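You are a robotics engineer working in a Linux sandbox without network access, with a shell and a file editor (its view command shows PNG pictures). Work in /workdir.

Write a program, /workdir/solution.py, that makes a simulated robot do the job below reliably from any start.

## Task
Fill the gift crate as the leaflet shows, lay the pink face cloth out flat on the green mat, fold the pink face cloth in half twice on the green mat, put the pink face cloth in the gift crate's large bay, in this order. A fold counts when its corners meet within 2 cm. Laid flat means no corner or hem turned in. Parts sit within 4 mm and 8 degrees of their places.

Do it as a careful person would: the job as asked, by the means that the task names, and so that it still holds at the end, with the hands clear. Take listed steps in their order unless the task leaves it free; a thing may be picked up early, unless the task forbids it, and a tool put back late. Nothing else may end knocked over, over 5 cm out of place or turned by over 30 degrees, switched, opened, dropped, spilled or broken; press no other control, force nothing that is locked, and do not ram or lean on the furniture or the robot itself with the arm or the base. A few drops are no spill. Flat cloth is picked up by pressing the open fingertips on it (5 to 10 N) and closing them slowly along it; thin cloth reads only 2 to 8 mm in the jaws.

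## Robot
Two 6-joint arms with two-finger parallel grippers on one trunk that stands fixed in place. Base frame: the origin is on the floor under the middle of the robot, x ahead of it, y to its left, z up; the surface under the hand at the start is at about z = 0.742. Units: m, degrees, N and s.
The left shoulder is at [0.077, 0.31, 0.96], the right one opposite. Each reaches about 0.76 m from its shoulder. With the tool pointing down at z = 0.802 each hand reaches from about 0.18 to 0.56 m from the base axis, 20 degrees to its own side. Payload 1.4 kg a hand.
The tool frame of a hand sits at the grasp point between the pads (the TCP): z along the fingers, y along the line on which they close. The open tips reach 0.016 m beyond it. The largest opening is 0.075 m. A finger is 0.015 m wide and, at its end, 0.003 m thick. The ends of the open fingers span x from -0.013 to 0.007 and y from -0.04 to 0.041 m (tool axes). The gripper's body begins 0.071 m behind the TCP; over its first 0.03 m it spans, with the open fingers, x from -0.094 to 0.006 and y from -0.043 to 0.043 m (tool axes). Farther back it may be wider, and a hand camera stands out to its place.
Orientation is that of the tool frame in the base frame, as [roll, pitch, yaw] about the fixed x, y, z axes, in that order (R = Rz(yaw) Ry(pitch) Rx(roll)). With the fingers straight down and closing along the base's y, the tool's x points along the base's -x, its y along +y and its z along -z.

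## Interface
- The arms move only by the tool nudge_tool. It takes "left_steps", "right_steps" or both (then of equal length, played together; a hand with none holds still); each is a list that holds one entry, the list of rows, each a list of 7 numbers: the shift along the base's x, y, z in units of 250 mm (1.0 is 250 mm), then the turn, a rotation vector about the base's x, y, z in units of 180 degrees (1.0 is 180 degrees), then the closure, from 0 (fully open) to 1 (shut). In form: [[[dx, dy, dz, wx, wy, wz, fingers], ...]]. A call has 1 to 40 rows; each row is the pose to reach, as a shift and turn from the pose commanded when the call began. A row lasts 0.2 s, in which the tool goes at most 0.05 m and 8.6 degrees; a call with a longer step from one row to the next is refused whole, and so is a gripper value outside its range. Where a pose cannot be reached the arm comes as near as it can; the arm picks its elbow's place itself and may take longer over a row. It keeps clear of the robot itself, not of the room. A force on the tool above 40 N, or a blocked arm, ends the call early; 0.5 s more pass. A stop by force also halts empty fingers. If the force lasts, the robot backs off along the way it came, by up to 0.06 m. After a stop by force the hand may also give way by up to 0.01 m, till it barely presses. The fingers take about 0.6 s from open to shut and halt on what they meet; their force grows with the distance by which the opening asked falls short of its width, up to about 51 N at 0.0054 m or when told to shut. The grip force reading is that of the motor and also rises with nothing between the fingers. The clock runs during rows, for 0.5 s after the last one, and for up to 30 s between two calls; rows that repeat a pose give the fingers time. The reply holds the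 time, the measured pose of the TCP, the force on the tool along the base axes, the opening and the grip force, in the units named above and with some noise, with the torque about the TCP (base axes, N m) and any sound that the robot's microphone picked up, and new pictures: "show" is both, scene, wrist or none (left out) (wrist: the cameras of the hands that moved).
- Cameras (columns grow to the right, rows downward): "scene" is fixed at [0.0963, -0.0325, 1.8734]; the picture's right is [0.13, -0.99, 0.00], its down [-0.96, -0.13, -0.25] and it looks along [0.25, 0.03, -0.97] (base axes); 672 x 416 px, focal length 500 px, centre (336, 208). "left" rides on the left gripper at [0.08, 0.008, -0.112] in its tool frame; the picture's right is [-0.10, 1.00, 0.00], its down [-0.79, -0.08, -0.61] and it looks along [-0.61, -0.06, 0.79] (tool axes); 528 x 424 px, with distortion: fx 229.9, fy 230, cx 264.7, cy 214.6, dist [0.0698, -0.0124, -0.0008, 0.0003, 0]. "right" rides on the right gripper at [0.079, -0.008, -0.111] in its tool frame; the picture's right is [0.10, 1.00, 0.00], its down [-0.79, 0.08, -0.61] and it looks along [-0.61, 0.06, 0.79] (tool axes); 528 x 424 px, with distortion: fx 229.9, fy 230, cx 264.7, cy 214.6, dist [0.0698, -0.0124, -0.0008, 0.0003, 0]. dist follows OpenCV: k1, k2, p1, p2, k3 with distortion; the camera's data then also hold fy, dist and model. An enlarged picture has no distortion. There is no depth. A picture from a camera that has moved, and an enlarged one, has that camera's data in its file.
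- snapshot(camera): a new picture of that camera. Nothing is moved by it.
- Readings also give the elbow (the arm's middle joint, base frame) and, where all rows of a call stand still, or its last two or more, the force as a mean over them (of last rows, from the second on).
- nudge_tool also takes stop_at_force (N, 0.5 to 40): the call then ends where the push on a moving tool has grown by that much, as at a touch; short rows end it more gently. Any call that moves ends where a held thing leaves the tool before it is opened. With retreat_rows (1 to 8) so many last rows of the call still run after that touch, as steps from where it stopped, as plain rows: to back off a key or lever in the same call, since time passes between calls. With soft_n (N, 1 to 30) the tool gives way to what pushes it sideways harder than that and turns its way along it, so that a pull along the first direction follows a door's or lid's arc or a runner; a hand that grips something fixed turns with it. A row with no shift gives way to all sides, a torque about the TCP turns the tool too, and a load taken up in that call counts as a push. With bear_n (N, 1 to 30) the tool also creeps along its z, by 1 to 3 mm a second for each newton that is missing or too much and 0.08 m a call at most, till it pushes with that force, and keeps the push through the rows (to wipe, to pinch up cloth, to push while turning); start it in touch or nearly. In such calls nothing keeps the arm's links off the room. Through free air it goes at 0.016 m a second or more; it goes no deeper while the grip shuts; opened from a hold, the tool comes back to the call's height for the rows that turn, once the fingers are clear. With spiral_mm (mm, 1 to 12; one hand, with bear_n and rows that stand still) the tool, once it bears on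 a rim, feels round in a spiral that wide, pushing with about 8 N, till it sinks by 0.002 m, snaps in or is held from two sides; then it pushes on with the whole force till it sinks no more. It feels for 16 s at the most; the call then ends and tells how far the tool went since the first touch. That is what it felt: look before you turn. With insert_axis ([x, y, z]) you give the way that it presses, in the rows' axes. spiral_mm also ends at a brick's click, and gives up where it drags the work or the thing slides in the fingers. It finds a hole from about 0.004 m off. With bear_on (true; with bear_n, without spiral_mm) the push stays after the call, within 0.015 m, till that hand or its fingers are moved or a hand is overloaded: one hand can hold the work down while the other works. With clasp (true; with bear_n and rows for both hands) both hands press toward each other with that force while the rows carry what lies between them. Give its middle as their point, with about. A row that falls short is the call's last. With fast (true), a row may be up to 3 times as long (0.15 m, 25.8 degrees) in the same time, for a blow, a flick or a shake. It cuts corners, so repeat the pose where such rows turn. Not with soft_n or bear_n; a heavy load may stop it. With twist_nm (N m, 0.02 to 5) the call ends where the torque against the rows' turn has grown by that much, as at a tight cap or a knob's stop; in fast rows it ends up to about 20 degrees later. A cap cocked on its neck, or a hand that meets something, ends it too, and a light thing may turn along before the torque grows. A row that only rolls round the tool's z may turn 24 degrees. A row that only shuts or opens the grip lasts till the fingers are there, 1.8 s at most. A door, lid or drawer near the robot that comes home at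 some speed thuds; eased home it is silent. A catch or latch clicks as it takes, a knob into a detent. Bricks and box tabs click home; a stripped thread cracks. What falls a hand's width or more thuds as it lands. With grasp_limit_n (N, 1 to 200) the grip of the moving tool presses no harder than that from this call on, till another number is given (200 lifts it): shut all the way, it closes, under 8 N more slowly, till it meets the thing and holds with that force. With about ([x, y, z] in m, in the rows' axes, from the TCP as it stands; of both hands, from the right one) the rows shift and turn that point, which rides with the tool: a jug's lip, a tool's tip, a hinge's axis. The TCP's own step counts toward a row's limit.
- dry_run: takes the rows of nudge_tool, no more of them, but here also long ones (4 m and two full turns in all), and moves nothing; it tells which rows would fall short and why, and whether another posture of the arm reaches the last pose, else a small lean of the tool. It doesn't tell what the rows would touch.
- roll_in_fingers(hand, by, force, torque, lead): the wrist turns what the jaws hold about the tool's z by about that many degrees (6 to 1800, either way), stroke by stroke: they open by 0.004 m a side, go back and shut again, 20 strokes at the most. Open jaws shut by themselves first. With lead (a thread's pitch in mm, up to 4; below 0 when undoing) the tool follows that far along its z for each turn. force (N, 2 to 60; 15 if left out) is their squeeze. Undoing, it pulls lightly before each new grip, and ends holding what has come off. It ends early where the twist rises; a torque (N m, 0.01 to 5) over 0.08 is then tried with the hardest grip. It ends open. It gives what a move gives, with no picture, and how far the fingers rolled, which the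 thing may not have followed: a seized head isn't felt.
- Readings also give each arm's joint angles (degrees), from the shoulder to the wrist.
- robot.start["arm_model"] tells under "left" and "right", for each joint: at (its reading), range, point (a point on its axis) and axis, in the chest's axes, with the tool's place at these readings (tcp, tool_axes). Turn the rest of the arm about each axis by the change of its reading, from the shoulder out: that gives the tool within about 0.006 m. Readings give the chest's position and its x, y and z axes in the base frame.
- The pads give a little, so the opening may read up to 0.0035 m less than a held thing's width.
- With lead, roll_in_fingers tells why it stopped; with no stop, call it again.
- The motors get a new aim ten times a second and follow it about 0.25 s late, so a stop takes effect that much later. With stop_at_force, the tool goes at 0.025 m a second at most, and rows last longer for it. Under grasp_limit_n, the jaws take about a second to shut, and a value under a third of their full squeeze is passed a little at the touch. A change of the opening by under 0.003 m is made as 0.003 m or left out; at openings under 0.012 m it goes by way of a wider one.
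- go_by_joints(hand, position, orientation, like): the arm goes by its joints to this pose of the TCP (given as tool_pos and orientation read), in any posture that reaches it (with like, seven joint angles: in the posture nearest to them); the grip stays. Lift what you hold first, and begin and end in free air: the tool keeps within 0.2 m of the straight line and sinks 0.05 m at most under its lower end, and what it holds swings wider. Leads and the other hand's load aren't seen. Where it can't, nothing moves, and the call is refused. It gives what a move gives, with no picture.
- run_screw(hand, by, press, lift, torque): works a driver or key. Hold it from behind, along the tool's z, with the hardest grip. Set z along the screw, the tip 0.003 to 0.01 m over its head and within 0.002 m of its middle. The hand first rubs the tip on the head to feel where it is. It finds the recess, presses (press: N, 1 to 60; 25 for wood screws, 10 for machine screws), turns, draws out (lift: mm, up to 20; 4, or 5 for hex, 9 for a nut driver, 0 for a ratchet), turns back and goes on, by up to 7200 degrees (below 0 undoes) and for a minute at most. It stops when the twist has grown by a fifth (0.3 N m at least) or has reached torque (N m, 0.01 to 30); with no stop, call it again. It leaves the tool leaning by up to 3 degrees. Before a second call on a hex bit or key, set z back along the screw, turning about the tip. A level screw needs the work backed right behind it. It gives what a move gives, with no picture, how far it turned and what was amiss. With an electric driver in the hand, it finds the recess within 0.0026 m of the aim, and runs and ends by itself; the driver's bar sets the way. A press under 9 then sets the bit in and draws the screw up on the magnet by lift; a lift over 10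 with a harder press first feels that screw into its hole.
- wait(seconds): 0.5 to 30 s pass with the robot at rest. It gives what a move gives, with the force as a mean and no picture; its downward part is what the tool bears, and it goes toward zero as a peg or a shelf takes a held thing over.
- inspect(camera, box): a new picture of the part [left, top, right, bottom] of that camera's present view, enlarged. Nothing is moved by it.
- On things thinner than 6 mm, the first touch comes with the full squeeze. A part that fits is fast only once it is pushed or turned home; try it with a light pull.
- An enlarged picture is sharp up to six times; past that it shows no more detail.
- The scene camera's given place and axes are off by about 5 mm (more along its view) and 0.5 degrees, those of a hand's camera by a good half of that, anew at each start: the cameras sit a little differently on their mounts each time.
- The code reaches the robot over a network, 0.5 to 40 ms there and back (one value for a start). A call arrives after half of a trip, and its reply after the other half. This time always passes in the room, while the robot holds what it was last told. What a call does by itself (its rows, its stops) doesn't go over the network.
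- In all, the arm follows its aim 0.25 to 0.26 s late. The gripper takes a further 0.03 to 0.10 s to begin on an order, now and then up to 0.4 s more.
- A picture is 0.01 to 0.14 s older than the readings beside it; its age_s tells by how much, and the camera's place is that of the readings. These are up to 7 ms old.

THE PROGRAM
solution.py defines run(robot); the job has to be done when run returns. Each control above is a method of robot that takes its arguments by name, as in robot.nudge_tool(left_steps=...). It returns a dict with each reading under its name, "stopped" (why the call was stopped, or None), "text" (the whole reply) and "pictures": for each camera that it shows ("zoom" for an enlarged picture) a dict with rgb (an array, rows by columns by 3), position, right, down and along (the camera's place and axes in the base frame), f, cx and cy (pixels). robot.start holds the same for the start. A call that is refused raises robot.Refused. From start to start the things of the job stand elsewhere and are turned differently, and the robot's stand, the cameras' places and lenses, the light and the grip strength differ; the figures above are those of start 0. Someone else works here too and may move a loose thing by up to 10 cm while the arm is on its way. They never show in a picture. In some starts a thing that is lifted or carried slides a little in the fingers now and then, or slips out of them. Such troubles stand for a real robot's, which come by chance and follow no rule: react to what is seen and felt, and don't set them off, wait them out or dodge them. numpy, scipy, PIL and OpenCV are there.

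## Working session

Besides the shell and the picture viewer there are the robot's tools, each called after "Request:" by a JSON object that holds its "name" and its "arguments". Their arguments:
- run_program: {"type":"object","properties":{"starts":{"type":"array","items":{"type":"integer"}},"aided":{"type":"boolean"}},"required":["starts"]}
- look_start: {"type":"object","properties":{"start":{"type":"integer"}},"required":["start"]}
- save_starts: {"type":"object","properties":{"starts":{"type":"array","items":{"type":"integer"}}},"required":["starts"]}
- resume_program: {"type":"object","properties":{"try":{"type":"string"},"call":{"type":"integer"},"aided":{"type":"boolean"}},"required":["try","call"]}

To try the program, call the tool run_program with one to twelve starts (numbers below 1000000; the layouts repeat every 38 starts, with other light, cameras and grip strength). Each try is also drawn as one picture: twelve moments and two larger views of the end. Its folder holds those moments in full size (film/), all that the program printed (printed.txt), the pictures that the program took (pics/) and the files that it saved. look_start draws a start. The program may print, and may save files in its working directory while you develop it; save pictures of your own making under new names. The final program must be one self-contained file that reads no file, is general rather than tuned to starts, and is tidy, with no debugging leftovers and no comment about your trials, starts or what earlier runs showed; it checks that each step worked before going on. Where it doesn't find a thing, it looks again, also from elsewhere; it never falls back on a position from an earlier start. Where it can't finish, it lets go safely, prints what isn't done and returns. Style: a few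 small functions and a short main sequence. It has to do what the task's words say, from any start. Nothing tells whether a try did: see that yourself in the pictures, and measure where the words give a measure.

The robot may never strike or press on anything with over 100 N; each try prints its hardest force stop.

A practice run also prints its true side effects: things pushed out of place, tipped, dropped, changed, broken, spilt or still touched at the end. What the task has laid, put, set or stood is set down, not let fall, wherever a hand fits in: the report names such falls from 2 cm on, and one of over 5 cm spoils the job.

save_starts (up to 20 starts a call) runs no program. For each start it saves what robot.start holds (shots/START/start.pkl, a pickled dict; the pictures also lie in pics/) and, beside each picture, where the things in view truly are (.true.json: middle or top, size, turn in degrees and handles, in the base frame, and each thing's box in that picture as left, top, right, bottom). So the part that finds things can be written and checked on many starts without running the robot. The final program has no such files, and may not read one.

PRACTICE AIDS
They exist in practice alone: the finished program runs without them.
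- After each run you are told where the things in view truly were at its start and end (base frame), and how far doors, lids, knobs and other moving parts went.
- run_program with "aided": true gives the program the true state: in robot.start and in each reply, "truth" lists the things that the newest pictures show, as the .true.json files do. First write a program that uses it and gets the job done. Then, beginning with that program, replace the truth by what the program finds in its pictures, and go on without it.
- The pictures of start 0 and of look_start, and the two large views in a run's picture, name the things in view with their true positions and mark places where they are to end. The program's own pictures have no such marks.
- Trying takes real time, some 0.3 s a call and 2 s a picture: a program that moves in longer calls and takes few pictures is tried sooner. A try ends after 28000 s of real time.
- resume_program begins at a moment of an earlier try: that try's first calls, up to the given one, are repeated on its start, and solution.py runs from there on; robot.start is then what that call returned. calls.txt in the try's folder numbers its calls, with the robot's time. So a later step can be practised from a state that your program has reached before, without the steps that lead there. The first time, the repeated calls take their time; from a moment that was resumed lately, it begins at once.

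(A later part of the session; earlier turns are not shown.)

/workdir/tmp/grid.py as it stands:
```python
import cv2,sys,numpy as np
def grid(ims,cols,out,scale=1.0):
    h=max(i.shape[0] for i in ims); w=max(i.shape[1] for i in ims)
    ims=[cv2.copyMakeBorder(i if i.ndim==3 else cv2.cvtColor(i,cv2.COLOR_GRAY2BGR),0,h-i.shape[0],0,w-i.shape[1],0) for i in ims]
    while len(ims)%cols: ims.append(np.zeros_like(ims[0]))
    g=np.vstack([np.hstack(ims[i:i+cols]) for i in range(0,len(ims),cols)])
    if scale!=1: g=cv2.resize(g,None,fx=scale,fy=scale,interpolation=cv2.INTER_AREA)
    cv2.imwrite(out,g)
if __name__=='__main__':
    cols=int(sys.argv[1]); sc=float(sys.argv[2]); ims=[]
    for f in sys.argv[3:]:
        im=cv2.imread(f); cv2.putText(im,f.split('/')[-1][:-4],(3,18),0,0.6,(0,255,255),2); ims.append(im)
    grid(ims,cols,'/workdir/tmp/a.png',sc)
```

Request:
{"name": "run_program", "arguments": {"starts": [5,8,1,23,9,19,33,14], "aided": true}}

```text
start 5: the program ran to its end; ended at 287 s after 156 calls; force stops 0; side effects: none; picture: runs/031_start5/film.png
truly, at the start (base frame, m): soap dish middle [0.307, 0.153, 0.753], turned -20.0 degrees; round soap middle [0.422, 0.217, 0.752], turned 49.0 degrees; bath oil vial middle [0.338, 0.242, 0.776], turned 86.0 degrees; salt jar middle [0.566, 0.221, 0.773], turned 124.0 degrees; pink face cloth middle [0.436, -0.08, 0.763], its own corners [[0.425, -0.007, 0.746], [0.382, -0.103, 0.745], [0.491, -0.207, 0.745], [0.482, 0.011, 0.747]], 34% lying open; green mat top [0.433, -0.075, 0.742], turned 90.0 degrees; gift crate's large bay top [0.452, -0.4, 0.745], turned 90.0 degrees; green cap middle [0.311, 0.309, 0.753], turned -90.0 degrees; yellow cap middle [0.353, 0.309, 0.753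], turned -90.0 degrees; pink cap middle [0.394, 0.309, 0.753], turned -90.0 degrees; pink cap middle [0.311, 0.35, 0.753], turned -90.0 degrees; yellow cap middle [0.353, 0.35, 0.753], turned -90.0 degrees; green cap middle [0.394, 0.35, 0.753], turned -90.0 degrees; cap tray middle [0.353, 0.35, 0.744], turned -90.0 degrees; yellow cap middle [0.311, 0.392, 0.753], turned -90.0 degrees; green cap middle [0.353, 0.392, 0.753], turned -90.0 degrees
truly, at the end (base frame, m): soap dish middle [0.307, 0.153, 0.753], turned -20.0 degrees; round soap middle [0.422, 0.217, 0.752], turned 49.0 degrees; bath oil vial middle [0.338, 0.242, 0.776], turned 86.0 degrees; salt jar middle [0.566, 0.221, 0.773], turned 124.0 degrees; pink face cloth middle [0.446, -0.395, 0.76], its own corners [[0.385, -0.447, 0.768], [0.394, -0.466, 0.748], [0.389, -0.464, 0.755], [0.391, -0.463, 0.763]], 25% lying open; gift crate's large bay top [0.452, -0.4, 0.745], turned 90.0 degrees; lavender soap middle [0.368, -0.595, 0.752], turned -86.0 degrees; yellow cap middle [0.311, 0.392, 0.753], turned -90.0 degrees; green cap middle [0.353, 0.392, 0.753], turned -90.0 degrees; gift crate middle [0.408, -0.4, 0.756], turned -90.0 degrees; pink cap middle [0.311, 0.35, 0.753], turned -90.0 degrees; brown soap box left front ear middle [0.322, -0.709, 0.741], turned to 0.0 degrees (shut 90.0, open 0.0); pink cap middle [0.394, 0.392, 0.753], turned -90.0 degrees; yellow cap middle [0.353, 0.35, 0.753], turned -90.0 degrees; lip balm display middle [0.463, 0.55, 0.782], turned -90.0 degrees; cap tray middle [0.353, 0.35, 0.744], turned -90.0 degrees
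truly, parts that move: brown soap box left front ear turns from 90 (shut) to 0 (open) degrees: 0 at the start, 0 to 0 on the way, 0 at the end; brown soap box left side turns from 90 (shut) to 0 (open) degrees: 0 at the start, 0 to 0 on the way, 0 at the end; brown soap box inner wall turns from 90 (shut) to 0 (open) degrees: 0 at the start, 0 to 0 on the way, 0 at the end; brown soap box front wall turns from 90 (shut) to 0 (open) degrees: -0 at the start, -0 to -0 on the way, -0 at the end; brown soap box left back ear turns from 90 (shut) to 0 (open) degrees: 0 at the start, 0 to 0 on the way, 0 at the end; brown soap box wall top turns from 90 (shut) to 0 (open) degrees: 0 at the start, 0 to 0 on the way, 0 at the end

start 8: the program ran to its end; ended at 310 s after 160 calls; force stops 1, the hardest at 40 N; side effects: none; picture: runs/031_start8/film.png
truly, at the start (base frame, m): soap dish middle [0.407, 0.204, 0.753], turned 116.0 degrees; round soap middle [0.756, 0.125, 0.752], turned -179.0 degrees; bath oil vial middle [0.496, 0.268, 0.776], turned -126.0 degrees; salt jar middle [0.567, 0.231, 0.773], turned 65.0 degrees; pink face cloth middle [0.471, -0.034, 0.761], its own corners [[0.468, 0.029, 0.748], [0.404, -0.033, 0.745], [0.483, -0.179, 0.745], [0.564, 0.024, 0.749]], 38% lying open; green mat top [0.483, -0.025, 0.742], turned 90.0 degrees; gift crate's large bay top [0.502, -0.35, 0.745], turned 90.0 degrees; yellow cap middle [0.362, 0.441, 0.753], turned -90.0 degrees; pink cap middle [0.362, 0.4, 0.753], turned -90.0 degrees; green cap middle [0.362, 0.359, 0.753], turned -90.0 degrees; green cap middle [0.403, 0.441, 0.753], turned -90.0 degrees; yellow cap middle [0.403, 0.4, 0.753], turned -90.0 degrees; yellow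 cap middle [0.403, 0.359, 0.753], turned -90.0 degrees; cap tray middle [0.403, 0.4, 0.744], turned -90.0 degrees; pink cap middle [0.444, 0.441, 0.753], turned -90.0 degrees; green cap middle [0.444, 0.4, 0.753], turned -90.0 degrees
truly, at the end (base frame, m): soap dish middle [0.407, 0.204, 0.753], turned 116.0 degrees; round soap middle [0.756, 0.125, 0.752], turned -179.0 degrees; bath oil vial middle [0.496, 0.268, 0.776], turned -126.0 degrees; salt jar middle [0.567, 0.231, 0.773], turned 65.0 degrees; pink face cloth middle [0.504, -0.336, 0.764], its own corners [[0.436, -0.385, 0.777], [0.435, -0.362, 0.754], [0.439, -0.377, 0.748], [0.449, -0.397, 0.748]], 23% lying open; green mat top [0.483, -0.025, 0.742], turned 90.0 degrees; gift crate's large bay top [0.502, -0.35, 0.745], turned 90.0 degrees; yellow cap middle [0.362, 0.441, 0.753], turned -90.0 degrees; pink cap middle [0.362, 0.4, 0.753], turned -90.0 degrees; green cap middle [0.403, 0.441, 0.753], turned -90.0 degrees; lavender soap middle [0.418, -0.545, 0.752], turned -86.0 degrees; brown soap box left front ear middle [0.371, -0.659, 0.741], turned to 0.0 degrees (shut 90.0, open 0.0); green cap middle [0.362, 0.359, 0.753], turned -90.0 degrees; yellow cap middle [0.403, 0.4, 0.753], turned -90.0 degrees; cap tray middle [0.403, 0.4, 0.744], turned -90.0 degrees; pink cap middle [0.444, 0.441, 0.753], turned -90.0 degrees
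truly, parts that move: brown soap box left front ear turns from 90 (shut) to 0 (open) degrees: 0 at the start, 0 to 0 on the way, 0 at the end; brown soap box inner wall turns from 90 (shut) to 0 (open) degrees: 0 at the start, 0 to 0 on the way, 0 at the end; brown soap box wall top turns from 90 (shut) to 0 (open) degrees: 0 at the start, 0 to 0 on the way, 0 at the end; brown soap box left side turns from 90 (shut) to 0 (open) degrees: 0 at the start, 0 to 0 on the way, 0 at the end; brown soap box front wall turns from 90 (shut) to 0 (open) degrees: -0 at the start, -0 to -0 on the way, -0 at the end; brown soap box left back ear turns from 90 (shut) to 0 (open) degrees: 0 at the start, 0 to 0 on the way, 0 at the end

start 1: the program ran to its end; ended at 289 s after 158 calls; force stops 0; side effects: none; picture: runs/031_start1/film.png
truly, at the start (base frame, m): soap dish middle [0.284, 0.406, 0.751], turned 164.0 degrees; round soap middle [0.631, 0.337, 0.752], turned 53.0 degrees; bath oil vial middle [0.45, 0.37, 0.776], turned 106.0 degrees; salt jar middle [0.522, 0.416, 0.773], turned -43.0 degrees; pink face cloth middle [0.4, 0.176, 0.764], its own corners [[0.397, 0.252, 0.748], [0.355, 0.16, 0.745], [0.445, 0.049, 0.745], [0.462, 0.257, 0.747]], 32% lying open; green mat top [0.383, 0.125, 0.742], turned 90.0 degrees; gift crate's large bay top [0.402, -0.2, 0.745], turned 90.0 degrees; pink cap middle [0.344, 0.509, 0.753], turned -90.0 degrees; yellow cap middle [0.303, 0.509, 0.753], turned -90.0 degrees; green cap middle [0.262, 0.509, 0.753], turned -90.0 degrees; gift crate middle [0.358, -0.2, 0.756], turned -90.0 degrees; display sign middle [0.458, 0.55, 0.78], turned -90.0 degrees; green cap middle [0.344, 0.55, 0.753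], turned -90.0 degrees; yellow cap middle [0.303, 0.55, 0.753], turned -90.0 degrees; cap tray middle [0.303, 0.55, 0.744], turned -90.0 degrees; pink cap middle [0.262, 0.55, 0.753], turned -90.0 degrees
truly, at the end (base frame, m): soap dish middle [0.284, 0.406, 0.751], turned 164.0 degrees; round soap middle [0.631, 0.337, 0.752], turned 53.0 degrees; bath oil vial middle [0.45, 0.37, 0.776], turned 106.0 degrees; salt jar middle [0.522, 0.416, 0.773], turned -43.0 degrees; pink face cloth middle [0.399, -0.205, 0.761], its own corners [[0.331, -0.24, 0.777], [0.339, -0.282, 0.748], [0.34, -0.273, 0.754], [0.348, -0.259, 0.772]], 27% lying open; green mat top [0.383, 0.125, 0.742], turned 90.0 degrees; gift crate's large bay top [0.402, -0.2, 0.745], turned 90.0 degrees; pink cap middle [0.262, 0.55, 0.753], turned -90.0 degrees; green cap middle [0.262, 0.509, 0.753], turned -90.0 degrees; yellow cap middle [0.262, 0.591, 0.753], turned -90.0 degrees; yellow cap middle [0.303, 0.55, 0.753], turned -90.0 degrees; yellow cap middle [0.303, 0.509, 0.753], turned -90.0 degrees; green cap middle [0.303, 0.591, 0.753], turned -90.0 degrees; brown soap box left front ear middle [0.271, -0.509, 0.741], turned to 0.0 degrees (shut 90.0, open 0.0); cap tray middle [0.303, 0.55, 0.744], turned -90.0 degrees; green cap middle [0.344, 0.55, 0.753], turned -90.0 degrees
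truly, parts that move: brown soap box inner wall turns from 90 (shut) to 0 (open) degrees: 0 at the start, 0 to 0 on the way, 0 at the end; brown soap box left side turns from 90 (shut) to 0 (open) degrees: 0 at the start, 0 to 0 on the way, 0 at the end; brown soap box left back ear turns from 90 (shut) to 0 (open) degrees: 0 at the start, 0 to 0 on the way, 0 at the end; brown soap box right side turns from 90 (shut) to 0 (open) degrees: 0 at the start, 0 to 0 on the way, 0 at the end; brown soap box back wall turns from 90 (shut) to 0 (open) degrees: -0 at the start, -0 to -0 on the way, -0 at the end; brown soap box left lid wing turns from 90 (shut) to 0 (open) degrees: 0 at the start, 0 to 0 on the way, 0 at the end; brown soap box lid turns from 90 (shut) to 0 (open) degrees: 0 at the start, 0 to 0 on the way, 0 at the end; brown soap box left front ear turns from 90 (shut) to 0 (open) degrees: 0 at the start, 0 to 0 on the way, 0 at the end

start 23: the program ran to its end; ended at 279 s after 153 calls; force stops 0; side effects: none; picture: runs/031_start23/film.png
truly, at the start (base frame, m): soap dish middle [0.228, 0.139, 0.751], turned -101.0 degrees; round soap middle [0.514, 0.202, 0.752], turned 40.0 degrees; bath oil vial middle [0.424, 0.142, 0.776], turned 58.0 degrees; salt jar middle [0.566, 0.107, 0.773], turned 82.0 degrees; pink face cloth middle [0.359, -0.088, 0.761], its own corners [[0.335, -0.013, 0.751], [0.302, -0.114, 0.745], [0.419, -0.215, 0.745], [0.399, 0.002, 0.749]], 36% lying open; green mat top [0.333, -0.125, 0.742], turned 90.0 degrees; gift crate's large bay top [0.352, -0.45, 0.745], turned 90.0 degrees; pink cap middle [0.294, 0.341, 0.753], turned -90.0 degrees; green cap middle [0.253, 0.341, 0.753], turned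 -90.0 degrees; lip balm display middle [0.363, 0.5, 0.782], turned -90.0 degrees; yellow cap middle [0.212, 0.341, 0.753], turned -90.0 degrees; green cap middle [0.294, 0.3, 0.753], turned -90.0 degrees; yellow cap middle [0.253, 0.3, 0.753], turned -90.0 degrees; display sign middle [0.408, 0.3, 0.78], turned -90.0 degrees; pink cap middle [0.212, 0.3, 0.753], turned -90.0 degrees; cap tray middle [0.253, 0.3, 0.744], turned -90.0 degrees
truly, at the end (base frame, m): soap dish middle [0.228, 0.139, 0.751], turned -101.0 degrees; round soap middle [0.514, 0.202, 0.752], turned 40.0 degrees; bath oil vial middle [0.424, 0.142, 0.776], turned 58.0 degrees; salt jar middle [0.566, 0.107, 0.773], turned 82.0 degrees; pink face cloth middle [0.35, -0.425, 0.761], its own corners [[0.282, -0.48, 0.765], [0.303, -0.48, 0.748], [0.295, -0.477, 0.75], [0.291, -0.501, 0.754]], 26% lying open; green mat top [0.333, -0.125, 0.742], turned 90.0 degrees; gift crate's large bay top [0.352, -0.45, 0.745], turned 90.0 degrees; mint lip balm middle [0.272, 0.654, 0.776], turned -40.0 degrees; gift crate middle [0.308, -0.45, 0.756], turned -90.0 degrees; rose lip balm middle [0.318, 0.654, 0.776], turned -40.0 degrees; lavender soap middle [0.268, -0.645, 0.752], turned -86.0 degrees; honey lip balm middle [0.272, 0.7, 0.776], turned -90.0 degrees; lip balm display middle [0.363, 0.5, 0.782], turned -90.0 degrees; honey lip balm middle [0.364, 0.654, 0.776], turned 10.0 degrees; charcoal soap middle [0.378, -0.65, 0.752], turned -95.0 degrees; filling block middle [0.318, 0.7, 0.75], turned -90.0 degrees
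truly, parts that move: brown soap box left side turns from 90 (shut) to 0 (open) degrees: 0 at the start, 0 to 0 on the way, 0 at the end; brown soap box left front ear turns from 90 (shut) to 0 (open) degrees: 0 at the start, 0 to 0 on the way, 0 at the end; brown soap box left back ear turns from 90 (shut) to 0 (open) degrees: 0 at the start, 0 to 0 on the way, 0 at the end; brown soap box front wall turns from 90 (shut) to 0 (open) degrees: -0 at the start, -0 to -0 on the way, -0 at the end; brown soap box wall top turns from 90 (shut) to 0 (open) degrees: 0 at the start, 0 to 0 on the way, 0 at the end; brown soap box inner wall turns from 90 (shut) to 0 (open) degrees: 0 at the start, 0 to 0 on the way, 0 at the end

start 9: the program ran to its end; ended at 292 s after 159 calls; force stops 0; side effects: none; picture: runs/031_start9/film.png
truly, at the start (base frame, m): soap dish middle [0.24, 0.313, 0.751], turned -13.0 degrees; round soap middle [0.482, 0.246, 0.753], turned 59.0 degrees; bath oil vial middle [0.689, 0.262, 0.776], turned -5.0 degrees; salt jar middle [0.618, 0.141, 0.773], turned 86.0 degrees; pink face cloth middle [0.418, -0.018, 0.762], its own corners [[0.422, 0.049, 0.745], [0.362, -0.03, 0.745], [0.447, -0.151, 0.745], [0.501, 0.052, 0.746]], 34% lying open; green mat top [0.383, 0.025, 0.742], turned 90.0 degrees; gift crate's large bay top [0.402, -0.3, 0.745], turned 90.0 degrees; pink cap middle [0.344, 0.409, 0.753], turned -90.0 degrees; yellow cap middle [0.303, 0.409, 0.753], turned -90.0 degrees; green cap middle [0.262, 0.409, 0.753], turned -90.0 degrees; green cap middle [0.344, 0.45, 0.753], turned -90.0 degrees; yellow cap middle [0.303, 0.45, 0.753], turned -90.0 degrees; display sign middle [0.458, 0.45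, 0.78], turned -90.0 degrees; cap tray middle [0.303, 0.45, 0.744], turned -90.0 degrees; gift crate middle [0.358, -0.3, 0.756], turned -90.0 degrees; sign rest middle [0.458, 0.45, 0.749], turned -90.0 degrees
truly, at the end (base frame, m): soap dish middle [0.24, 0.313, 0.751], turned -13.0 degrees; round soap middle [0.482, 0.246, 0.753], turned 59.0 degrees; bath oil vial middle [0.689, 0.262, 0.776], turned -5.0 degrees; salt jar middle [0.618, 0.141, 0.773], turned 86.0 degrees; pink face cloth middle [0.399, -0.307, 0.76], its own corners [[0.339, -0.35, 0.774], [0.343, -0.388, 0.748], [0.346, -0.371, 0.755], [0.338, -0.369, 0.76]], 26% lying open; green mat top [0.383, 0.025, 0.742], turned 90.0 degrees; gift crate's large bay top [0.402, -0.3, 0.745], turned 90.0 degrees; yellow cap middle [0.262, 0.491, 0.753], turned -90.0 degrees; green cap middle [0.303, 0.491, 0.753], turned -90.0 degrees; pink cap middle [0.262, 0.45, 0.753], turned -90.0 degrees; lavender soap middle [0.318, -0.495, 0.752], turned -86.0 degrees; yellow cap middle [0.303, 0.45, 0.753], turned -90.0 degrees; pink cap middle [0.344, 0.491, 0.753], turned -90.0 degrees; brown soap box left front ear middle [0.271, -0.609, 0.741], turned to 0.0 degrees (shut 90.0, open 0.0); green cap middle [0.262, 0.409, 0.753], turned -90.0 degrees; cap tray middle [0.303, 0.45, 0.744], turned -90.0 degrees
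truly, parts that move: brown soap box left side turns from 90 (shut) to 0 (open) degrees: 0 at the start, 0 to 0 on the way, 0 at the end; brown soap box left back ear turns from 90 (shut) to 0 (open) degrees: 0 at the start, 0 to 0 on the way, 0 at the end; brown soap box back wall turns from 90 (shut) to 0 (open) degrees: -0 at the start, -0 to -0 on the way, -0 at the end; brown soap box left lid wing turns from 90 (shut) to 0 (open) degrees: 0 at the start, 0 to 0 on the way, 0 at the end; brown soap box right side turns from 90 (shut) to 0 (open) degrees: 0 at the start, 0 to 0 on the way, 0 at the end; brown soap box left front ear turns from 90 (shut) to 0 (open) degrees: 0 at the start, 0 to 0 on the way, 0 at the end; brown soap box inner wall turns from 90 (shut) to 0 (open) degrees: 0 at the start, 0 to 0 on the way, 0 at the end; brown soap box front wall turns from 90 (shut) to 0 (open) degrees: -0 at the start, -0 to -0 on the way, -0 at the end

start 19: the program ran to its end; ended at 623 s after 290 calls; force stops 0; side effects: none; picture: runs/031_start19/film.png
truly, at the start (base frame, m): soap dish middle [0.288, 0.101, 0.753], turned -29.0 degrees; round soap middle [0.477, 0.146, 0.752], turned 31.0 degrees; bath oil vial middle [0.378, 0.13, 0.776], turned 152.0 degrees; salt jar middle [0.308, 0.19, 0.773], turned 4.0 degrees; pink face cloth middle [0.447, -0.162, 0.762], its own corners [[0.442, -0.089, 0.745], [0.39, -0.164, 0.745], [0.485, -0.302, 0.745], [0.504, -0.086, 0.747]], 36% lying open; gift crate's large bay top [0.452, -0.45, 0.745], turned 90.0 degrees; yellow cap middle [0.312, 0.341, 0.753], turned -90.0 degrees; green cap middle [0.353, 0.341, 0.753], turned -90.0 degrees; pink cap middle [0.312, 0.3,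 0.753], turned -90.0 degrees; pink cap middle [0.394, 0.341, 0.753], turned -90.0 degrees; yellow cap middle [0.353, 0.3, 0.753], turned -90.0 degrees; cap tray middle [0.353, 0.3, 0.744], turned -90.0 degrees; green cap middle [0.394, 0.3, 0.753], turned -90.0 degrees; green cap middle [0.312, 0.259, 0.753], turned -90.0 degrees; yellow cap middle [0.353, 0.259, 0.753], turned -90.0 degrees; pink cap middle [0.394, 0.259, 0.753], turned -90.0 degrees
truly, at the end (base frame, m): soap dish middle [0.288, 0.101, 0.753], turned -29.0 degrees; round soap middle [0.477, 0.146, 0.752], turned 31.0 degrees; bath oil vial middle [0.378, 0.13, 0.776], turned 152.0 degrees; salt jar middle [0.308, 0.19, 0.773], turned 4.0 degrees; pink face cloth middle [0.443, -0.428, 0.762], its own corners [[0.384, -0.47, 0.755], [0.393, -0.501, 0.75], [0.378, -0.486, 0.761], [0.389, -0.495, 0.748]], 25% lying open; green mat top [0.433, -0.125, 0.742], turned 90.0 degrees; gift crate's large bay top [0.452, -0.451, 0.745], turned 90.0 degrees; mint lip balm middle [0.372, 0.654, 0.776], turned -40.0 degrees; lavender soap middle [0.368, -0.645, 0.752], turned -86.0 degrees; gift crate middle [0.408, -0.451, 0.756], turned -90.0 degrees; honey lip balm middle [0.372, 0.7, 0.776], turned -90.0 degrees; rose lip balm middle [0.418, 0.654, 0.776], turned -40.0 degrees; yellow cap middle [0.312, 0.341, 0.753], turned -90.0 degrees; green cap middle [0.353, 0.341, 0.753], turned -90.0 degrees; lip balm display middle [0.463, 0.5, 0.782], turned -90.0 degrees; pink cap middle [0.312, 0.3, 0.753], turned -90.0 degrees
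truly, parts that move: brown soap box left front ear turns from 90 (shut) to 0 (open) degrees: 0 at the start, 0 to 0 on the way, 0 at the end; brown soap box left side turns from 90 (shut) to 0 (open) degrees: 0 at the start, 0 to 0 on the way, 0 at the end; brown soap box inner wall turns from 90 (shut) to 0 (open) degrees: 0 at the start, 0 to 0 on the way, 0 at the end; brown soap box front wall turns from 90 (shut) to 0 (open) degrees: -0 at the start, -0 to -0 on the way, -0 at the end; brown soap box left back ear turns from 90 (shut) to 0 (open) degrees: 0 at the start, 0 to 0 on the way, 0 at the end; brown soap box wall top turns from 90 (shut) to 0 (open) degrees: 0 at the start, 0 to 0 on the way, 0 at the end

start 33: the program ran to its end; ended at 272 s after 157 calls; force stops 0; side effects: none; picture: runs/031_start33/film.png
truly, at the start (base frame, m): soap dish middle [0.242, -0.017, 0.751], turned 75.0 degrees; round soap middle [0.348, -0.019, 0.752], turned -78.0 degrees; bath oil vial middle [0.686, -0.092, 0.776], turned 169.0 degrees; salt jar middle [0.489, 0.018, 0.773], turned 175.0 degrees; pink face cloth middle [0.404, -0.218, 0.763], its own corners [[0.381, -0.143, 0.751], [0.354, -0.247, 0.745], [0.472, -0.34, 0.745], [0.444, -0.123, 0.747]], 34% lying open; green mat top [0.383, -0.275, 0.742], turned 90.0 degrees; gift crate's large bay top [0.402, -0.6, 0.745], turned 90.0 degrees; lip balm display middle [0.413, 0.35, 0.782], turned -90.0 degrees; mint lip balm middle [0.322, 0.504, 0.776], turned -40.0 degrees; rose lip balm middle [0.368, 0.504, 0.776], turned -40.0 degrees; green cap middle [0.303, 0.191, 0.753], turned -90.0 degrees; pink cap middle [0.344, 0.191, 0.753], turned -90.0 degrees; yellow cap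 middle [0.262, 0.191, 0.753], turned -90.0 degrees; honey lip balm middle [0.414, 0.504, 0.776], turned 10.0 degrees; honey lip balm middle [0.322, 0.55, 0.776], turned -90.0 degrees; yellow cap middle [0.303, 0.15, 0.753], turned -90.0 degrees
truly, at the end (base frame, m): soap dish middle [0.242, -0.017, 0.751], turned 75.0 degrees; round soap middle [0.348, -0.019, 0.752], turned -78.0 degrees; bath oil vial middle [0.686, -0.092, 0.776], turned 169.0 degrees; salt jar middle [0.489, 0.018, 0.773], turned 175.0 degrees; pink face cloth middle [0.406, -0.588, 0.763], its own corners [[0.327, -0.61, 0.779], [0.341, -0.628, 0.761], [0.331, -0.608, 0.765], [0.332, -0.638, 0.76]], 23% lying open; green mat top [0.383, -0.275, 0.742], turned 90.0 degrees; gift crate's large bay top [0.402, -0.6, 0.745], turned 90.0 degrees; honey lip balm middle [0.322, 0.55, 0.776], turned -90.0 degrees; mint lip balm middle [0.322, 0.504, 0.776], turned -40.0 degrees; rose lip balm middle [0.368, 0.504, 0.776], turned -40.0 degrees; honey lip balm middle [0.368, 0.596, 0.776], turned -40.0 degrees; gift crate middle [0.358, -0.6, 0.756], turned -90.0 degrees; filling block middle [0.368, 0.55, 0.75], turned -90.0 degrees; rose lip balm middle [0.414, 0.55, 0.776], turned 10.0 degrees; honey lip balm middle [0.414, 0.504, 0.776], turned 10.0 degrees; lip balm display middle [0.413, 0.35, 0.782], turned -90.0 degrees

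start 14: the program ran to its end; ended at 301 s after 154 calls; force stops 0; side effects: none; picture: runs/031_start14/film.png
truly, at the start (base frame, m): soap dish middle [0.356, 0.192, 0.753], turned -3.0 degrees; round soap middle [0.636, 0.268, 0.752], turned -169.0 degrees; bath oil vial middle [0.466, 0.24, 0.776], turned -80.0 degrees; salt jar middle [0.329, 0.283, 0.773], turned -90.0 degrees; pink face cloth middle [0.448, 0.005, 0.763], its own corners [[0.437, 0.08, 0.748], [0.395, -0.017, 0.745], [0.501, -0.124, 0.745], [0.498, 0.094, 0.747]], 34% lying open; green mat top [0.433, -0.025, 0.742], turned 90.0 degrees; gift crate's large bay top [0.452, -0.35, 0.745], turned 90.0 degrees; yellow cap middle [0.353, 0.359, 0.753], turned -90.0 degrees; pink cap middle [0.394, 0.359, 0.753], turned -90.0 degrees; green cap middle [0.312, 0.359, 0.753], turned -90.0 degrees; yellow cap middle [0.353, 0.4, 0.753], turned -90.0 degrees; green cap middle [0.394, 0.4, 0.753], turned -90.0 degrees; pink cap middle [0.312, 0.4, 0.753], turned -90.0 degrees; cap tray middle [0.353, 0.4, 0.744], turned -90.0 degrees; gift crate middle [0.408, -0.35, 0.756], turned -90.0 degrees; display sign middle [0.508, 0.4, 0.78], turned -90.0 degrees
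truly, at the end (base frame, m): soap dish middle [0.356, 0.192, 0.753], turned -3.0 degrees; round soap middle [0.636, 0.268, 0.752], turned -169.0 degrees; bath oil vial middle [0.466, 0.24, 0.776], turned -80.0 degrees; salt jar middle [0.329, 0.283, 0.773], turned -90.0 degrees; pink face cloth middle [0.448, -0.341, 0.762], its own corners [[0.38, -0.389, 0.763], [0.401, -0.405, 0.748], [0.401, -0.403, 0.753], [0.388, -0.411, 0.754]], 25% lying open; green mat top [0.433, -0.025, 0.742], turned 90.0 degrees; gift crate's large bay top [0.452, -0.35, 0.745], turned 90.0 degrees; yellow cap middle [0.312, 0.441, 0.753], turned -90.0 degrees; lavender soap middle [0.368, -0.545, 0.752], turned -86.0 degrees; green cap middle [0.353, 0.441, 0.753], turned -90.0 degrees; pink cap middle [0.312, 0.4, 0.753], turned -90.0 degrees; brown soap box left front ear middle [0.321, -0.659, 0.741], turned to 0.0 degrees (shut 90.0, open 0.0); yellow cap middle [0.353, 0.4, 0.753], turned -90.0 degrees; pink cap middle [0.394, 0.441, 0.753], turned -90.0 degrees; green cap middle [0.312, 0.359, 0.753], turned -90.0 degrees; cap tray middle [0.353, 0.4, 0.744], turned -90.0 degrees
truly, parts that move: brown soap box left front ear turns from 90 (shut) to 0 (open) degrees: 0 at the start, 0 to 0 on the way, 0 at the end; brown soap box left side turns from 90 (shut) to 0 (open) degrees: 0 at the start, 0 to 0 on the way, 0 at the end; brown soap box inner wall turns from 90 (shut) to 0 (open) degrees: 0 at the start, 0 to 0 on the way, 0 at the end; brown soap box wall top turns from 90 (shut) to 0 (open) degrees: 0 at the start, 0 to 0 on the way, 0 at the end; brown soap box front wall turns from 90 (shut) to 0 (open) degrees: -0 at the start, -0 to -0 on the way, -0 at the end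; brown soap box left back ear turns from 90 (shut) to 0 (open) degrees: 0 at the start, 0 to 0 on the way, 0 at the end; brown soap box back wall turns from 90 (shut) to 0 (open) degrees: -0 at the start, -0 to -0 on the way, -0 at the end
```

```bash
cd /workdir && tmp/R 031 '' 230
```

```text
== 1
C 0.306
 shut  747:4.2 745:3.4 ;C 1.050 FLAT 1.0 0.751 d [266,380,263,258,361,260]
 shut  747:4.2 747:3.8 ;C 0.550  0.52 0.763 30[18,-2] 21[10,1] 01[-16,262] 32[-8,259]
TUNE side 0.06 ; shut  748:8.4 ;C 0.267  0.27 0.785 30[16,-13] 21[7,1] 01[-8,10] 32[1,-4] MAX 21
 shut  753:10.6 ;TUNE scoop 30 ;135   248 scoop 30 ; opened  756:54.7 ;C 0.271  0.27 0.794 30[17,-19] 21[1,9] 01[-8,42] 32[8,14] MAX 43
== 14
C 0.335
  TEXT 33  stopped in row 10 (left hand): the held thing left the tool; the commanded pose is now the measured one ; shut  743:4.5 746:3.4 ;C 1.063 FLAT 1.0 0.751 d [265,377,262,260,364,261]
 shut  745:4.2 747:3.6 ;C 0.536  0.51 0.762 30[7,-4] 21[4,-1] 01[6,265] 32[9,262]
TUNE side 0.06 ; shut  751:7.6 ;C 0.265  0.29 0.781 30[5,-19] 21[2,0] 01[-9,1] 32[-6,-18] MAX 20
 shut  752:12.6 ;TUNE scoop 30 ;134   262 scoop 30 ; opened  757:54.6 ;C 0.245  0.25 0.784 30[8,-22] 21[0,2] 01[-21,16] 32[-13,-8] MAX 26
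== 19
C 0.353
 shut  751:2.9 747:4.2 ;  TEXT 37  stopped in row 4 (left hand): the held thing left the tool; the commanded pose is now the measured one ;C 0.355
C 0.365
  TEXT 88  stopped in row 12 (left hand): the held thing left the tool; the commanded pose is now the measured one ; shut  750:3.5 750:1.1 ;C 0.357
C 0.376
 shut  748:6.1 747:4.0 ;C 0.667  0.65 0.793 30[61,-190] 21[-71,-105] 01[126,21] 32[258,-64]
 shut  746:3.5 747:4.2 ;C 1.042 FLAT 0.98 0.755 d [268,366,257,266,375,258]
 shut  746:4.0 747:4.2 ;C 0.541  0.52 0.764 30[-11,-4] 21[-13,8] 01[10,-251] 32[12,-263]
TUNE side 0.06 ; shut  750:7.5 ;C 0.279  0.28 0.778 30[-9,-4] 21[-15,15] 01[-11,29] 32[-5,10] MAX 32
 shut  751:12.0 ;TUNE scoop 30 ;274   598 scoop 30 ; opened  756:55.0 ;C 0.264  0.25 0.784 30[5,-25] 21[-15,15] 01[-9,31] 32[11,-9] MAX 32
== 23
C 0.362
 shut  747:4.4 746:3.2 ;C 1.072 FLAT 1.0 0.752 d [267,378,263,261,365,260]
 shut  743:4.2 746:3.6 ;C 0.534  0.5 0.759 30[1,-2] 21[-2,1] 01[-8,266] 32[-5,263]
TUNE side 0.06 ; shut  749:8.0 ;C 0.277  0.29 0.778 30[6,-21] 21[-4,1] 01[-16,1] 32[-6,-21] MAX 22
 shut  750:12.0 ;TUNE scoop 30 ;137   255 scoop 30 ; opened  758:54.8 ;C 0.244  0.26 0.781 30[9,-21] 21[-8,3] 01[-21,0] 32[-4,-24] MAX 24
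== 33
C 0.339
 shut  747:4.3 747:3.5 ;C 1.048 FLAT 0.99 0.757 d [268,374,261,251,362,261]
 shut  747:4.7 748:5.5 ;C 0.532  0.51 0.773 30[12,-12] 21[-4,3] 01[-10,264] 32[6,249]
TUNE side 0.06 ; shut  748:7.0 ;C 0.263  0.27 0.779 30[5,-17] 21[-5,4] 01[-5,-1] 32[5,-22] MAX 23
 shut  752:12.5 ;TUNE scoop 30 ;141   248 scoop 25 ; opened  761:54.2 ;C 0.229  0.23 0.788 30[5,-28] 21[-10,20] 01[-14,18] 32[1,-30] MAX 30
== 5
C 0.331
 shut  746:4.3 747:3.4 ;C 1.069 FLAT 1.0 0.752 d [267,378,262,260,366,263]
 shut  746:4.3 748:4.0 ;C 0.537  0.52 0.762 30[6,-9] 21[2,-2] 01[10,265] 32[14,258]
TUNE side 0.042 ; shut  750:9.7 ;C 0.262  0.26 0.773 30[3,-14] 21[1,-2] 01[-1,7] 32[1,-5] MAX 14
 shut  753:10.9 ;TUNE scoop 30 ;136   249 scoop 30 ; opened  756:54.8 ;C 0.228  0.25 0.779 30[6,-16] 21[-5,2] 01[-9,19] 32[2,1] MAX 21
== 8
C 0.381
  TEXT 35  stopped in row 12 (right hand): the held thing left the tool; the commanded pose is now the measured one ; shut  744:4.2 745:3.6 ;C 1.058 FLAT 1.0 0.751 d [268,372,261,262,370,258]
  TEXT 60  stopped in row 6 (left hand): the force on the tool passed its limit at 40 N (the readings are from after the stop); the commanded pose is now the measured one ; shut  743:4.4 745:3.8 ;C 0.540  0.52 0.759 30[3,-8] 21[8,-3] 01[20,266] 32[15,261]
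TUNE side 0.042 ; shut  749:8.6 ;C 0.266  0.27 0.779 30[4,-15] 21[6,-2] 01[8,-1] 32[6,-14] MAX 20
 shut  751:14.3 ;TUNE scoop 30 ;140   273 scoop 30 ; opened  758:54.8 ;C 0.219  0.23 0.789 30[13,-12] 21[4,-15] 01[1,-23] 32[10,-20] MAX 38
== 9
C 0.327
 shut  746:4.3 746:2.9 ;C 1.064 FLAT 1.0 0.753 d [268,376,265,261,368,259]
 shut  743:4.0 748:3.4 ;C 0.535  0.52 0.761 30[-2,-8] 21[9,-5] 01[-2,265] 32[-13,262]
TUNE side 0.06 ; shut  749:8.4 ;C 0.267  0.27 0.78 30[-6,-21] 21[7,-4] 01[9,12] 32[-4,-5] MAX 22
 shut  754:10.4 ;TUNE scoop 30 ;139   255 scoop 30 ; opened  758:54.8 ;C 0.236  0.26 0.781 30[-1,-19] 21[3,17] 01[-4,38] 32[-8,2] MAX 38
```

```bash
cd /workdir && for s in 1 14 23 5 8 9; do echo == $s; grep -E "film (fold2|hang|bay|open)" runs/031_start$s/log.txt | tail -5 | cut -c1-130; done; python3 tmp/grid.py 4 0.55 runs/031_start{1,9,14}/s0{5,6,7,8}*.png
```

```text
== 1
  film fold2 0.27 0.805 30[11,-14] 21[9,2] 01[-1,66] 32[1,50] c1[271,-15] MAX 66
  film open 0.27 0.785 30[16,-13] 21[7,1] 01[-8,10] 32[1,-4] c1[271,-15] MAX 21
  film hang 0.11 0.937 30[23,-35] 21[-3,13] 01[-23,48] 32[3,0] c1[352,7] MAX 53
  film bay 0.19 0.8 30[21,-18] 21[-4,7] 01[-22,21] 32[3,-4] c1[358,-246] MAX 30
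  film open 0.21 0.807 30[13,-19] 21[0,15] 01[-12,34] 32[1,0] c1[347,-252] MAX 36
== 14
  film fold2 0.26 0.797 30[4,-1] 21[4,0] 01[4,58] 32[4,57] c1[272,-151] MAX 58
  film open 0.29 0.781 30[5,-19] 21[2,0] 01[-9,1] 32[-6,-18] c1[272,-151] MAX 20
  film hang 0.1 0.943 30[26,-58] 21[2,14] 01[-29,61] 32[-5,-11] c1[415,-157] MAX 68
  film bay 0.21 0.801 30[19,-15] 21[4,8] 01[-24,14] 32[-9,-9] c1[414,-396] MAX 29
  film open 0.22 0.804 30[10,-19] 21[-3,4] 01[-27,16] 32[-14,-7] c1[414,-395] MAX 31
== 23
  film fold2 0.25 0.797 30[-3,-4] 21[-4,1] 01[-7,53] 32[-6,48] c1[239,-197] MAX 53
  film open 0.29 0.778 30[6,-21] 21[-4,1] 01[-16,1] 32[-6,-21] c1[238,-197] MAX 22
  film hang 0.11 0.937 30[22,-43] 21[-8,4] 01[-25,34] 32[5,-13] c1[314,-184] MAX 48
  film bay 0.21 0.795 30[22,-20] 21[-9,1] 01[-22,2] 32[9,-19] c1[313,-482] MAX 30
  film open 0.26 0.781 30[8,-20] 21[-8,4] 01[-19,0] 32[-3,-24] c1[301,-476] MAX 24
== 5
  film fold2 0.26 0.8 30[3,-5] 21[2,-2] 01[8,52] 32[9,49] c1[269,-173] MAX 54
  film open 0.26 0.773 30[3,-14] 21[1,-2] 01[-1,7] 32[1,-5] c1[269,-173] MAX 14
  film hang 0.1 0.941 30[20,-33] 21[-6,4] 01[-25,36] 32[1,-1] c1[417,-163] MAX 44
  film bay 0.21 0.799 30[18,-18] 21[-7,-3] 01[-31,17] 32[-6,2] c1[421,-449] MAX 35
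  film open 0.22 0.793 30[8,-17] 21[-8,0] 01[-28,20] 32[-12,3] c1[416,-453] MAX 34
== 8
  film fold2 0.26 0.798 30[3,-11] 21[8,-2] 01[13,47] 32[8,38] c1[325,-155] MAX 49
  film open 0.27 0.779 30[4,-15] 21[6,-2] 01[8,-1] 32[6,-14] c1[325,-155] MAX 20
  film hang 0.11 0.944 30[23,-46] 21[-1,5] 01[-17,43] 32[7,-8] c1[457,-132] MAX 51
  film bay 0.19 0.806 30[1,-2] 21[10,-8] 01[13,-14] 32[4,-8] c1[437,-364] MAX 21
  film open 0.21 0.792 30[6,-6] 21[2,-13] 01[7,-21] 32[11,-14] c1[438,-361] MAX 30
== 9
  film fold2 0.27 0.802 30[-7,-3] 21[9,-4] 01[14,47] 32[-2,48] c1[262,-62] MAX 51
  film open 0.27 0.78 30[-6,-21] 21[7,-4] 01[9,12] 32[-4,-5] c1[262,-62] MAX 22
  film hang 0.11 0.935 30[4,-63] 21[-17,16] 01[-28,80] 32[-7,1] c1[379,-59] MAX 85
  film bay 0.2 0.8 30[-2,-30] 21[-16,8] 01[-21,35] 32[-7,-3] c1[369,-347] MAX 41
  film open 0.22 0.795 30[-1,-22] 21[-15,14] 01[-24,40] 32[-10,4] c1[364,-371] MAX 47
```

View /workdir/tmp/a.png

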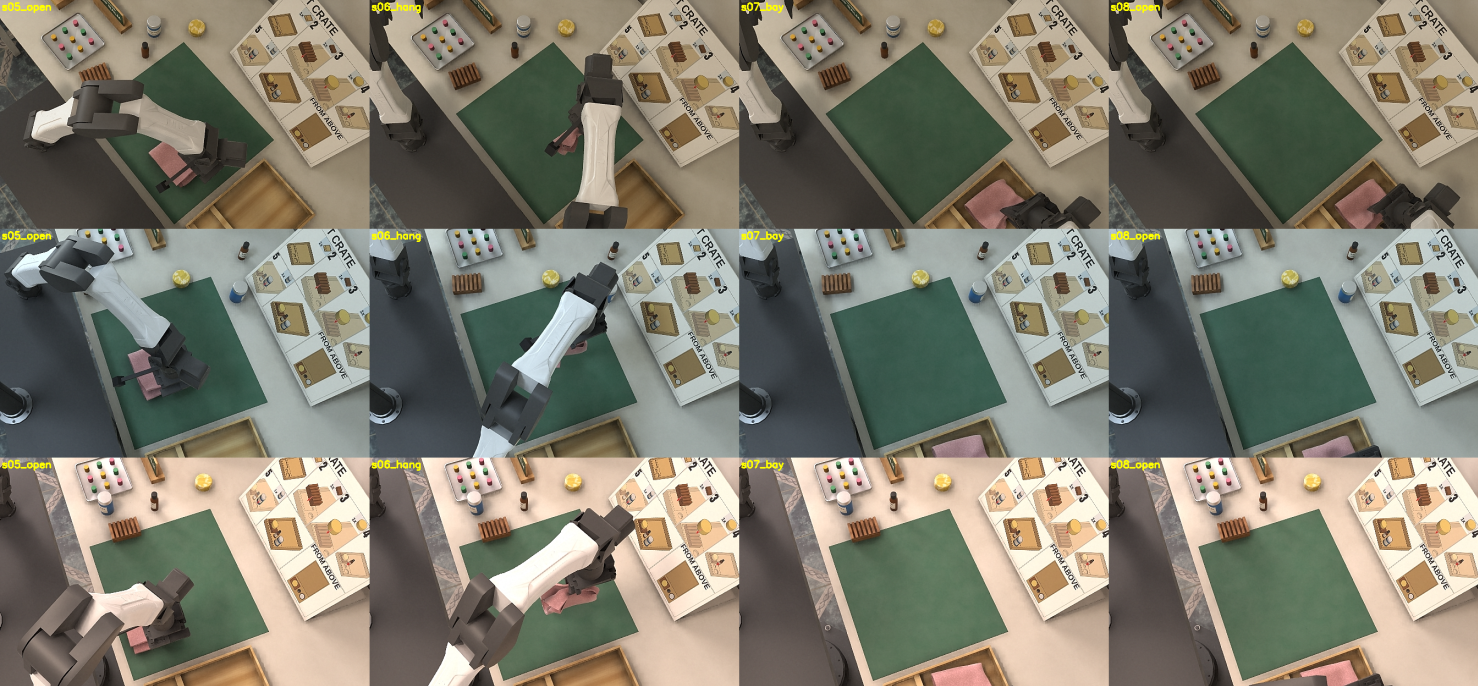

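```bash
cd /workdir && for s in 1 5 19 33; do ls -l --time-style=full-iso runs/031_start$s/{solution.py,c0*.png,flat.pkl,fold2.pkl,film.png} | awk '{print $7,$9}' | cut -c1-8,19- | tr '\n' ' '; echo; done; tmp/R 030 'CLOTH|shut' 150 | grep -E "==|C 0.[25]"; grep -n "def fold_to_the_right" -A22 runs/030_start1/solution.py
```

```text
07:52:26 runs/031_start1/c022.png 07:55:24 runs/031_start1/c056.png 07:57:41 runs/031_start1/c095.png 00:00:00 runs/031_start1/film.png 07:55:24 runs/031_start1/flat.pkl 07:59:14 runs/031_start1/fold2.pkl 07:51:27 runs/031_start1/solution.py 
07:51:39 runs/031_start5/c022.png 07:55:05 runs/031_start5/c056.png 07:57:41 runs/031_start5/c096.png 00:00:00 runs/031_start5/film.png 07:55:05 runs/031_start5/flat.pkl 07:59:20 runs/031_start5/fold2.pkl 07:50:34 runs/031_start5/solution.py 
07:51:36 runs/031_start19/c022.png 07:55:40 runs/031_start19/c058.png 07:56:28 runs/031_start19/c073.png 00:00:00 runs/031_start19/film.png 08:06:59 runs/031_start19/flat.pkl 08:11:12 runs/031_start19/fold2.pkl 07:50:33 runs/031_start19/solution.py 
07:51:47 runs/031_start33/c026.png 07:55:05 runs/031_start33/c060.png 00:00:00 runs/031_start33/film.png 07:55:05 runs/031_start33/flat.pkl 07:59:18 runs/031_start33/fold2.pkl 07:50:34 runs/031_start33/solution.py 
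== 1
 shut  746:4.2 747:3.4 ;C 0.537  0.5 0.763 30[-3,-10] 21[-3,-6] 01[-2,265] 32[-2,261]
 shut  749:6.5 ;C 0.271  0.27 0.775 30[-5,-13] 21[-6,-5] 01[-5,0] 32[-4,-8] MAX 16
 shut  752:11.0 ;C 0.254  0.28 0.775 30[1,-18] 21[-3,-6] 01[-8,25] 32[-4,13] MAX 31
== 14
 shut  745:4.2 747:3.6 ;C 0.532  0.52 0.762 30[4,-5] 21[-3,0] 01[7,267] 32[14,262]
 shut  749:10.9 ;C 0.262  0.27 0.776 30[-1,-12] 21[-5,0] 01[-6,-5] 32[-2,-17] MAX 18
 shut  752:11.5 ;C 0.245  0.26 0.779 30[6,-16] 21[0,8] 01[-7,12] 32[-1,-12] MAX 17
== 19
== 23
 shut  742:4.0 746:3.6 ;C 0.554  0.53 0.76 30[-13,-11] 21[-7,-6] 01[14,267] 32[8,262]
 shut  747:8.6 ;C 0.279  0.28 0.779 30[-9,-16] 21[-9,-6] 01[1,-9] 32[1,-19] MAX 26
 shut  751:11.0 ;C 0.268  0.27 0.775 30[-3,-21] 21[-4,-4] 01[3,18] 32[4,1] MAX 23
== 33
 shut  750:4.3 748:3.9 ;C 0.547  0.52 0.773 30[-15,-22] 21[-9,-7] 01[-6,264] 32[-12,249]
 shut  749:7.0 ;C 0.280  0.29 0.775 30[-19,-8] 21[-12,-8] 01[-4,-17] 32[-11,-17] MAX 34
 shut  753:11.7 ;C 0.287  0.27 0.777 30[-15,-13] 21[-12,-4] 01[-9,-4] 32[-12,-13] MAX 29
== 5
 shut  746:3.7 747:3.4 ;C 0.550  0.52 0.76 30[-8,-6] 21[-4,-3] 01[14,266] 32[10,263]
 shut  749:11.8 ;C 0.267  0.27 0.778 30[-6,-14] 21[-7,-4] 01[-1,-4] 32[0,-14] MAX 19
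== 8
== 9
 shut  744:3.8 748:3.6 ;C 0.551  0.52 0.76 30[-15,-6] 21[-6,-4] 01[-1,267] 32[-10,265]
 shut  748:7.6 ;C 0.291  0.3 0.774 30[-17,-8] 21[-8,-4] 01[1,-18] 32[-8,-22] MAX 31
 shut  752:8.8 ;C 0.252  0.27 0.786 30[-11,-11] 21[-99,-4] 01[-96,-13] 32[-8,-20]
1736:def fold_to_the_right(bench, cloth, lowest_corners):
1737-    """Fold the halved cloth's left end onto its right one, with the hand that reaches both better."""
1738-    rig, corners = bench.rig, cloth.frame(bench.rig.mat_yaw)[[0, 3]]
1739-    right, left = lowest_corners if length(corners - lowest_corners).max() < 0.022 else corners
1740-    outward = unit(left - right)
1741-    yaw = bearing(outward) - 90
1742-    edge = left + 0.06 * heading(yaw)
1743-    arm = min(rig.arms, key=lambda arm: max(arm.distance(edge), arm.distance(edge - 0.22 * outward)))
1744-    one = edge_pinch(bench, arm, edge, outward, 0.044, 0.052, yaw, 10, 0.004)
1745-    places = pinch(rig, cloth, {arm: one}, 0.052, 2)
1746-    if not places:
1747-        return False
1748-    held = places[arm] - 0.026 * one.outward - left
1749-    end = right + held - (2 * held @ outward + 0.013) * outward
1750-    turn_over(bench, {arm: end}, (0.034, 0.069, 0.089, 0.064, 0.042, 0.035), lambda arm, share: (yaw, 10), 0)
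1751-    film(rig, 'fold2')
1752-    release(rig, [arm], 0.055, -outward, 0.035)
1753-    return True
1754-
1755-
1756-def put_in_bay(bench, cloth):
1757-    """Take the folded cloth by its open edge, and lay it in the crate's large bay."""
1758-    rig, arm, corners = bench.rig, bench.rig.right, cloth.frame(bench.rig.mat_yaw)
```

```bash
cd /workdir && ls runs/031_start9/pics | tail -14 | tr '\n' ' '; sed -n 128,159p runs/031_start9/calls.txt | cut -c1-60 | tr '\n' ';'; cat dev/cl.py | head -20
```

```text
173_zoom.json 173_zoom.png 175_zoom.json 175_zoom.png 177_zoom.json 177_zoom.png 182_zoom.json 182_zoom.png 185_zoom.json 185_zoom.png 190_zoom.json 190_zoom.png 192_zoom.json 192_zoom.png 128 233.3 s inspect;129 237.5 s nudge_tool;130 237.6 s inspect;131 242.2 s nudge_tool;132 243.2 s wait;133 243.3 s inspect;134 243.4 s inspect;135 245.2 s nudge_tool;136 247.4 s nudge_tool;137 250.5 s nudge_tool;138 255.3 s nudge_tool;139 255.3 s inspect;140 261.1 s nudge_tool;141 262.2 s wait;142 262.2 s inspect;143 263.2 s nudge_tool;144 263.3 s inspect;145 266.2 s nudge_tool;146 266.3 s inspect;147 267.6 s nudge_tool;148 269.6 s nudge_tool;149 270.6 s wait;150 270.7 s inspect;151 274.5 s nudge_tool;152 275.5 s wait;153 275.6 s inspect;154 278.8 s nudge_tool;155 284.7 s nudge_tool;156 285.7 s wait;157 285.7 s inspect;158 291.8 s nudge_tool;159 291.8 s inspect;def start_rig(robot):
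    rig=Rig(Spy(robot)); find_mat(rig)
    b=rig.robot.T["gift crate's large bay"]['top']; rig.off=rig.mat-(np.array(b[:2])+[-0.019,0.325])
    rig.look('scene')
    for arm in rig.arms:
        rig.park(rig.other(arm))
        for _ in tour(rig,arm,at(rig.mat_corners(),MAT_Z),3):
            rig.look(arm.name); f=rig.last_fit; log(arm.name,f.met.sum(),round(f.share,2),mm(f.x[:3]),np.degrees(f.x[3:]).round(1),mm(arm.finger_offset))
    return rig
def load_rig(robot,path):
    rig,extra=undump(path); rig.robot=Spy(robot); rig.call('wait',seconds=0.5); return rig
def corners(rig,tag,top=0.85): return np.array(shot(rig,tag,top)['own_corners'])+np.r_[rig.off,0]
def press_close(rig,arms,force=7,rows=8,mode='bear'):
    for a in arms:
        rig.shift(a,-0.04*UP,stop_at_force=4); brief(rig," touch",[a])
        still=[(a.position,a.turn,a.opening)]
        close=[(a.position,a.turn,a.opening*(1-(i+1)/rows)) for i in range(rows)]
        if mode=='bear': rig.play({a:still*3+close},bear_n=force)
        elif mode=='axis': rig.play({a:still*3+close},bear_n=force,insert_axis=[0,0,-1])
        else: rig.play({a:[(p-mode*UP,t,o) for p,t,o in still*2+close+close[-1:]]})
```

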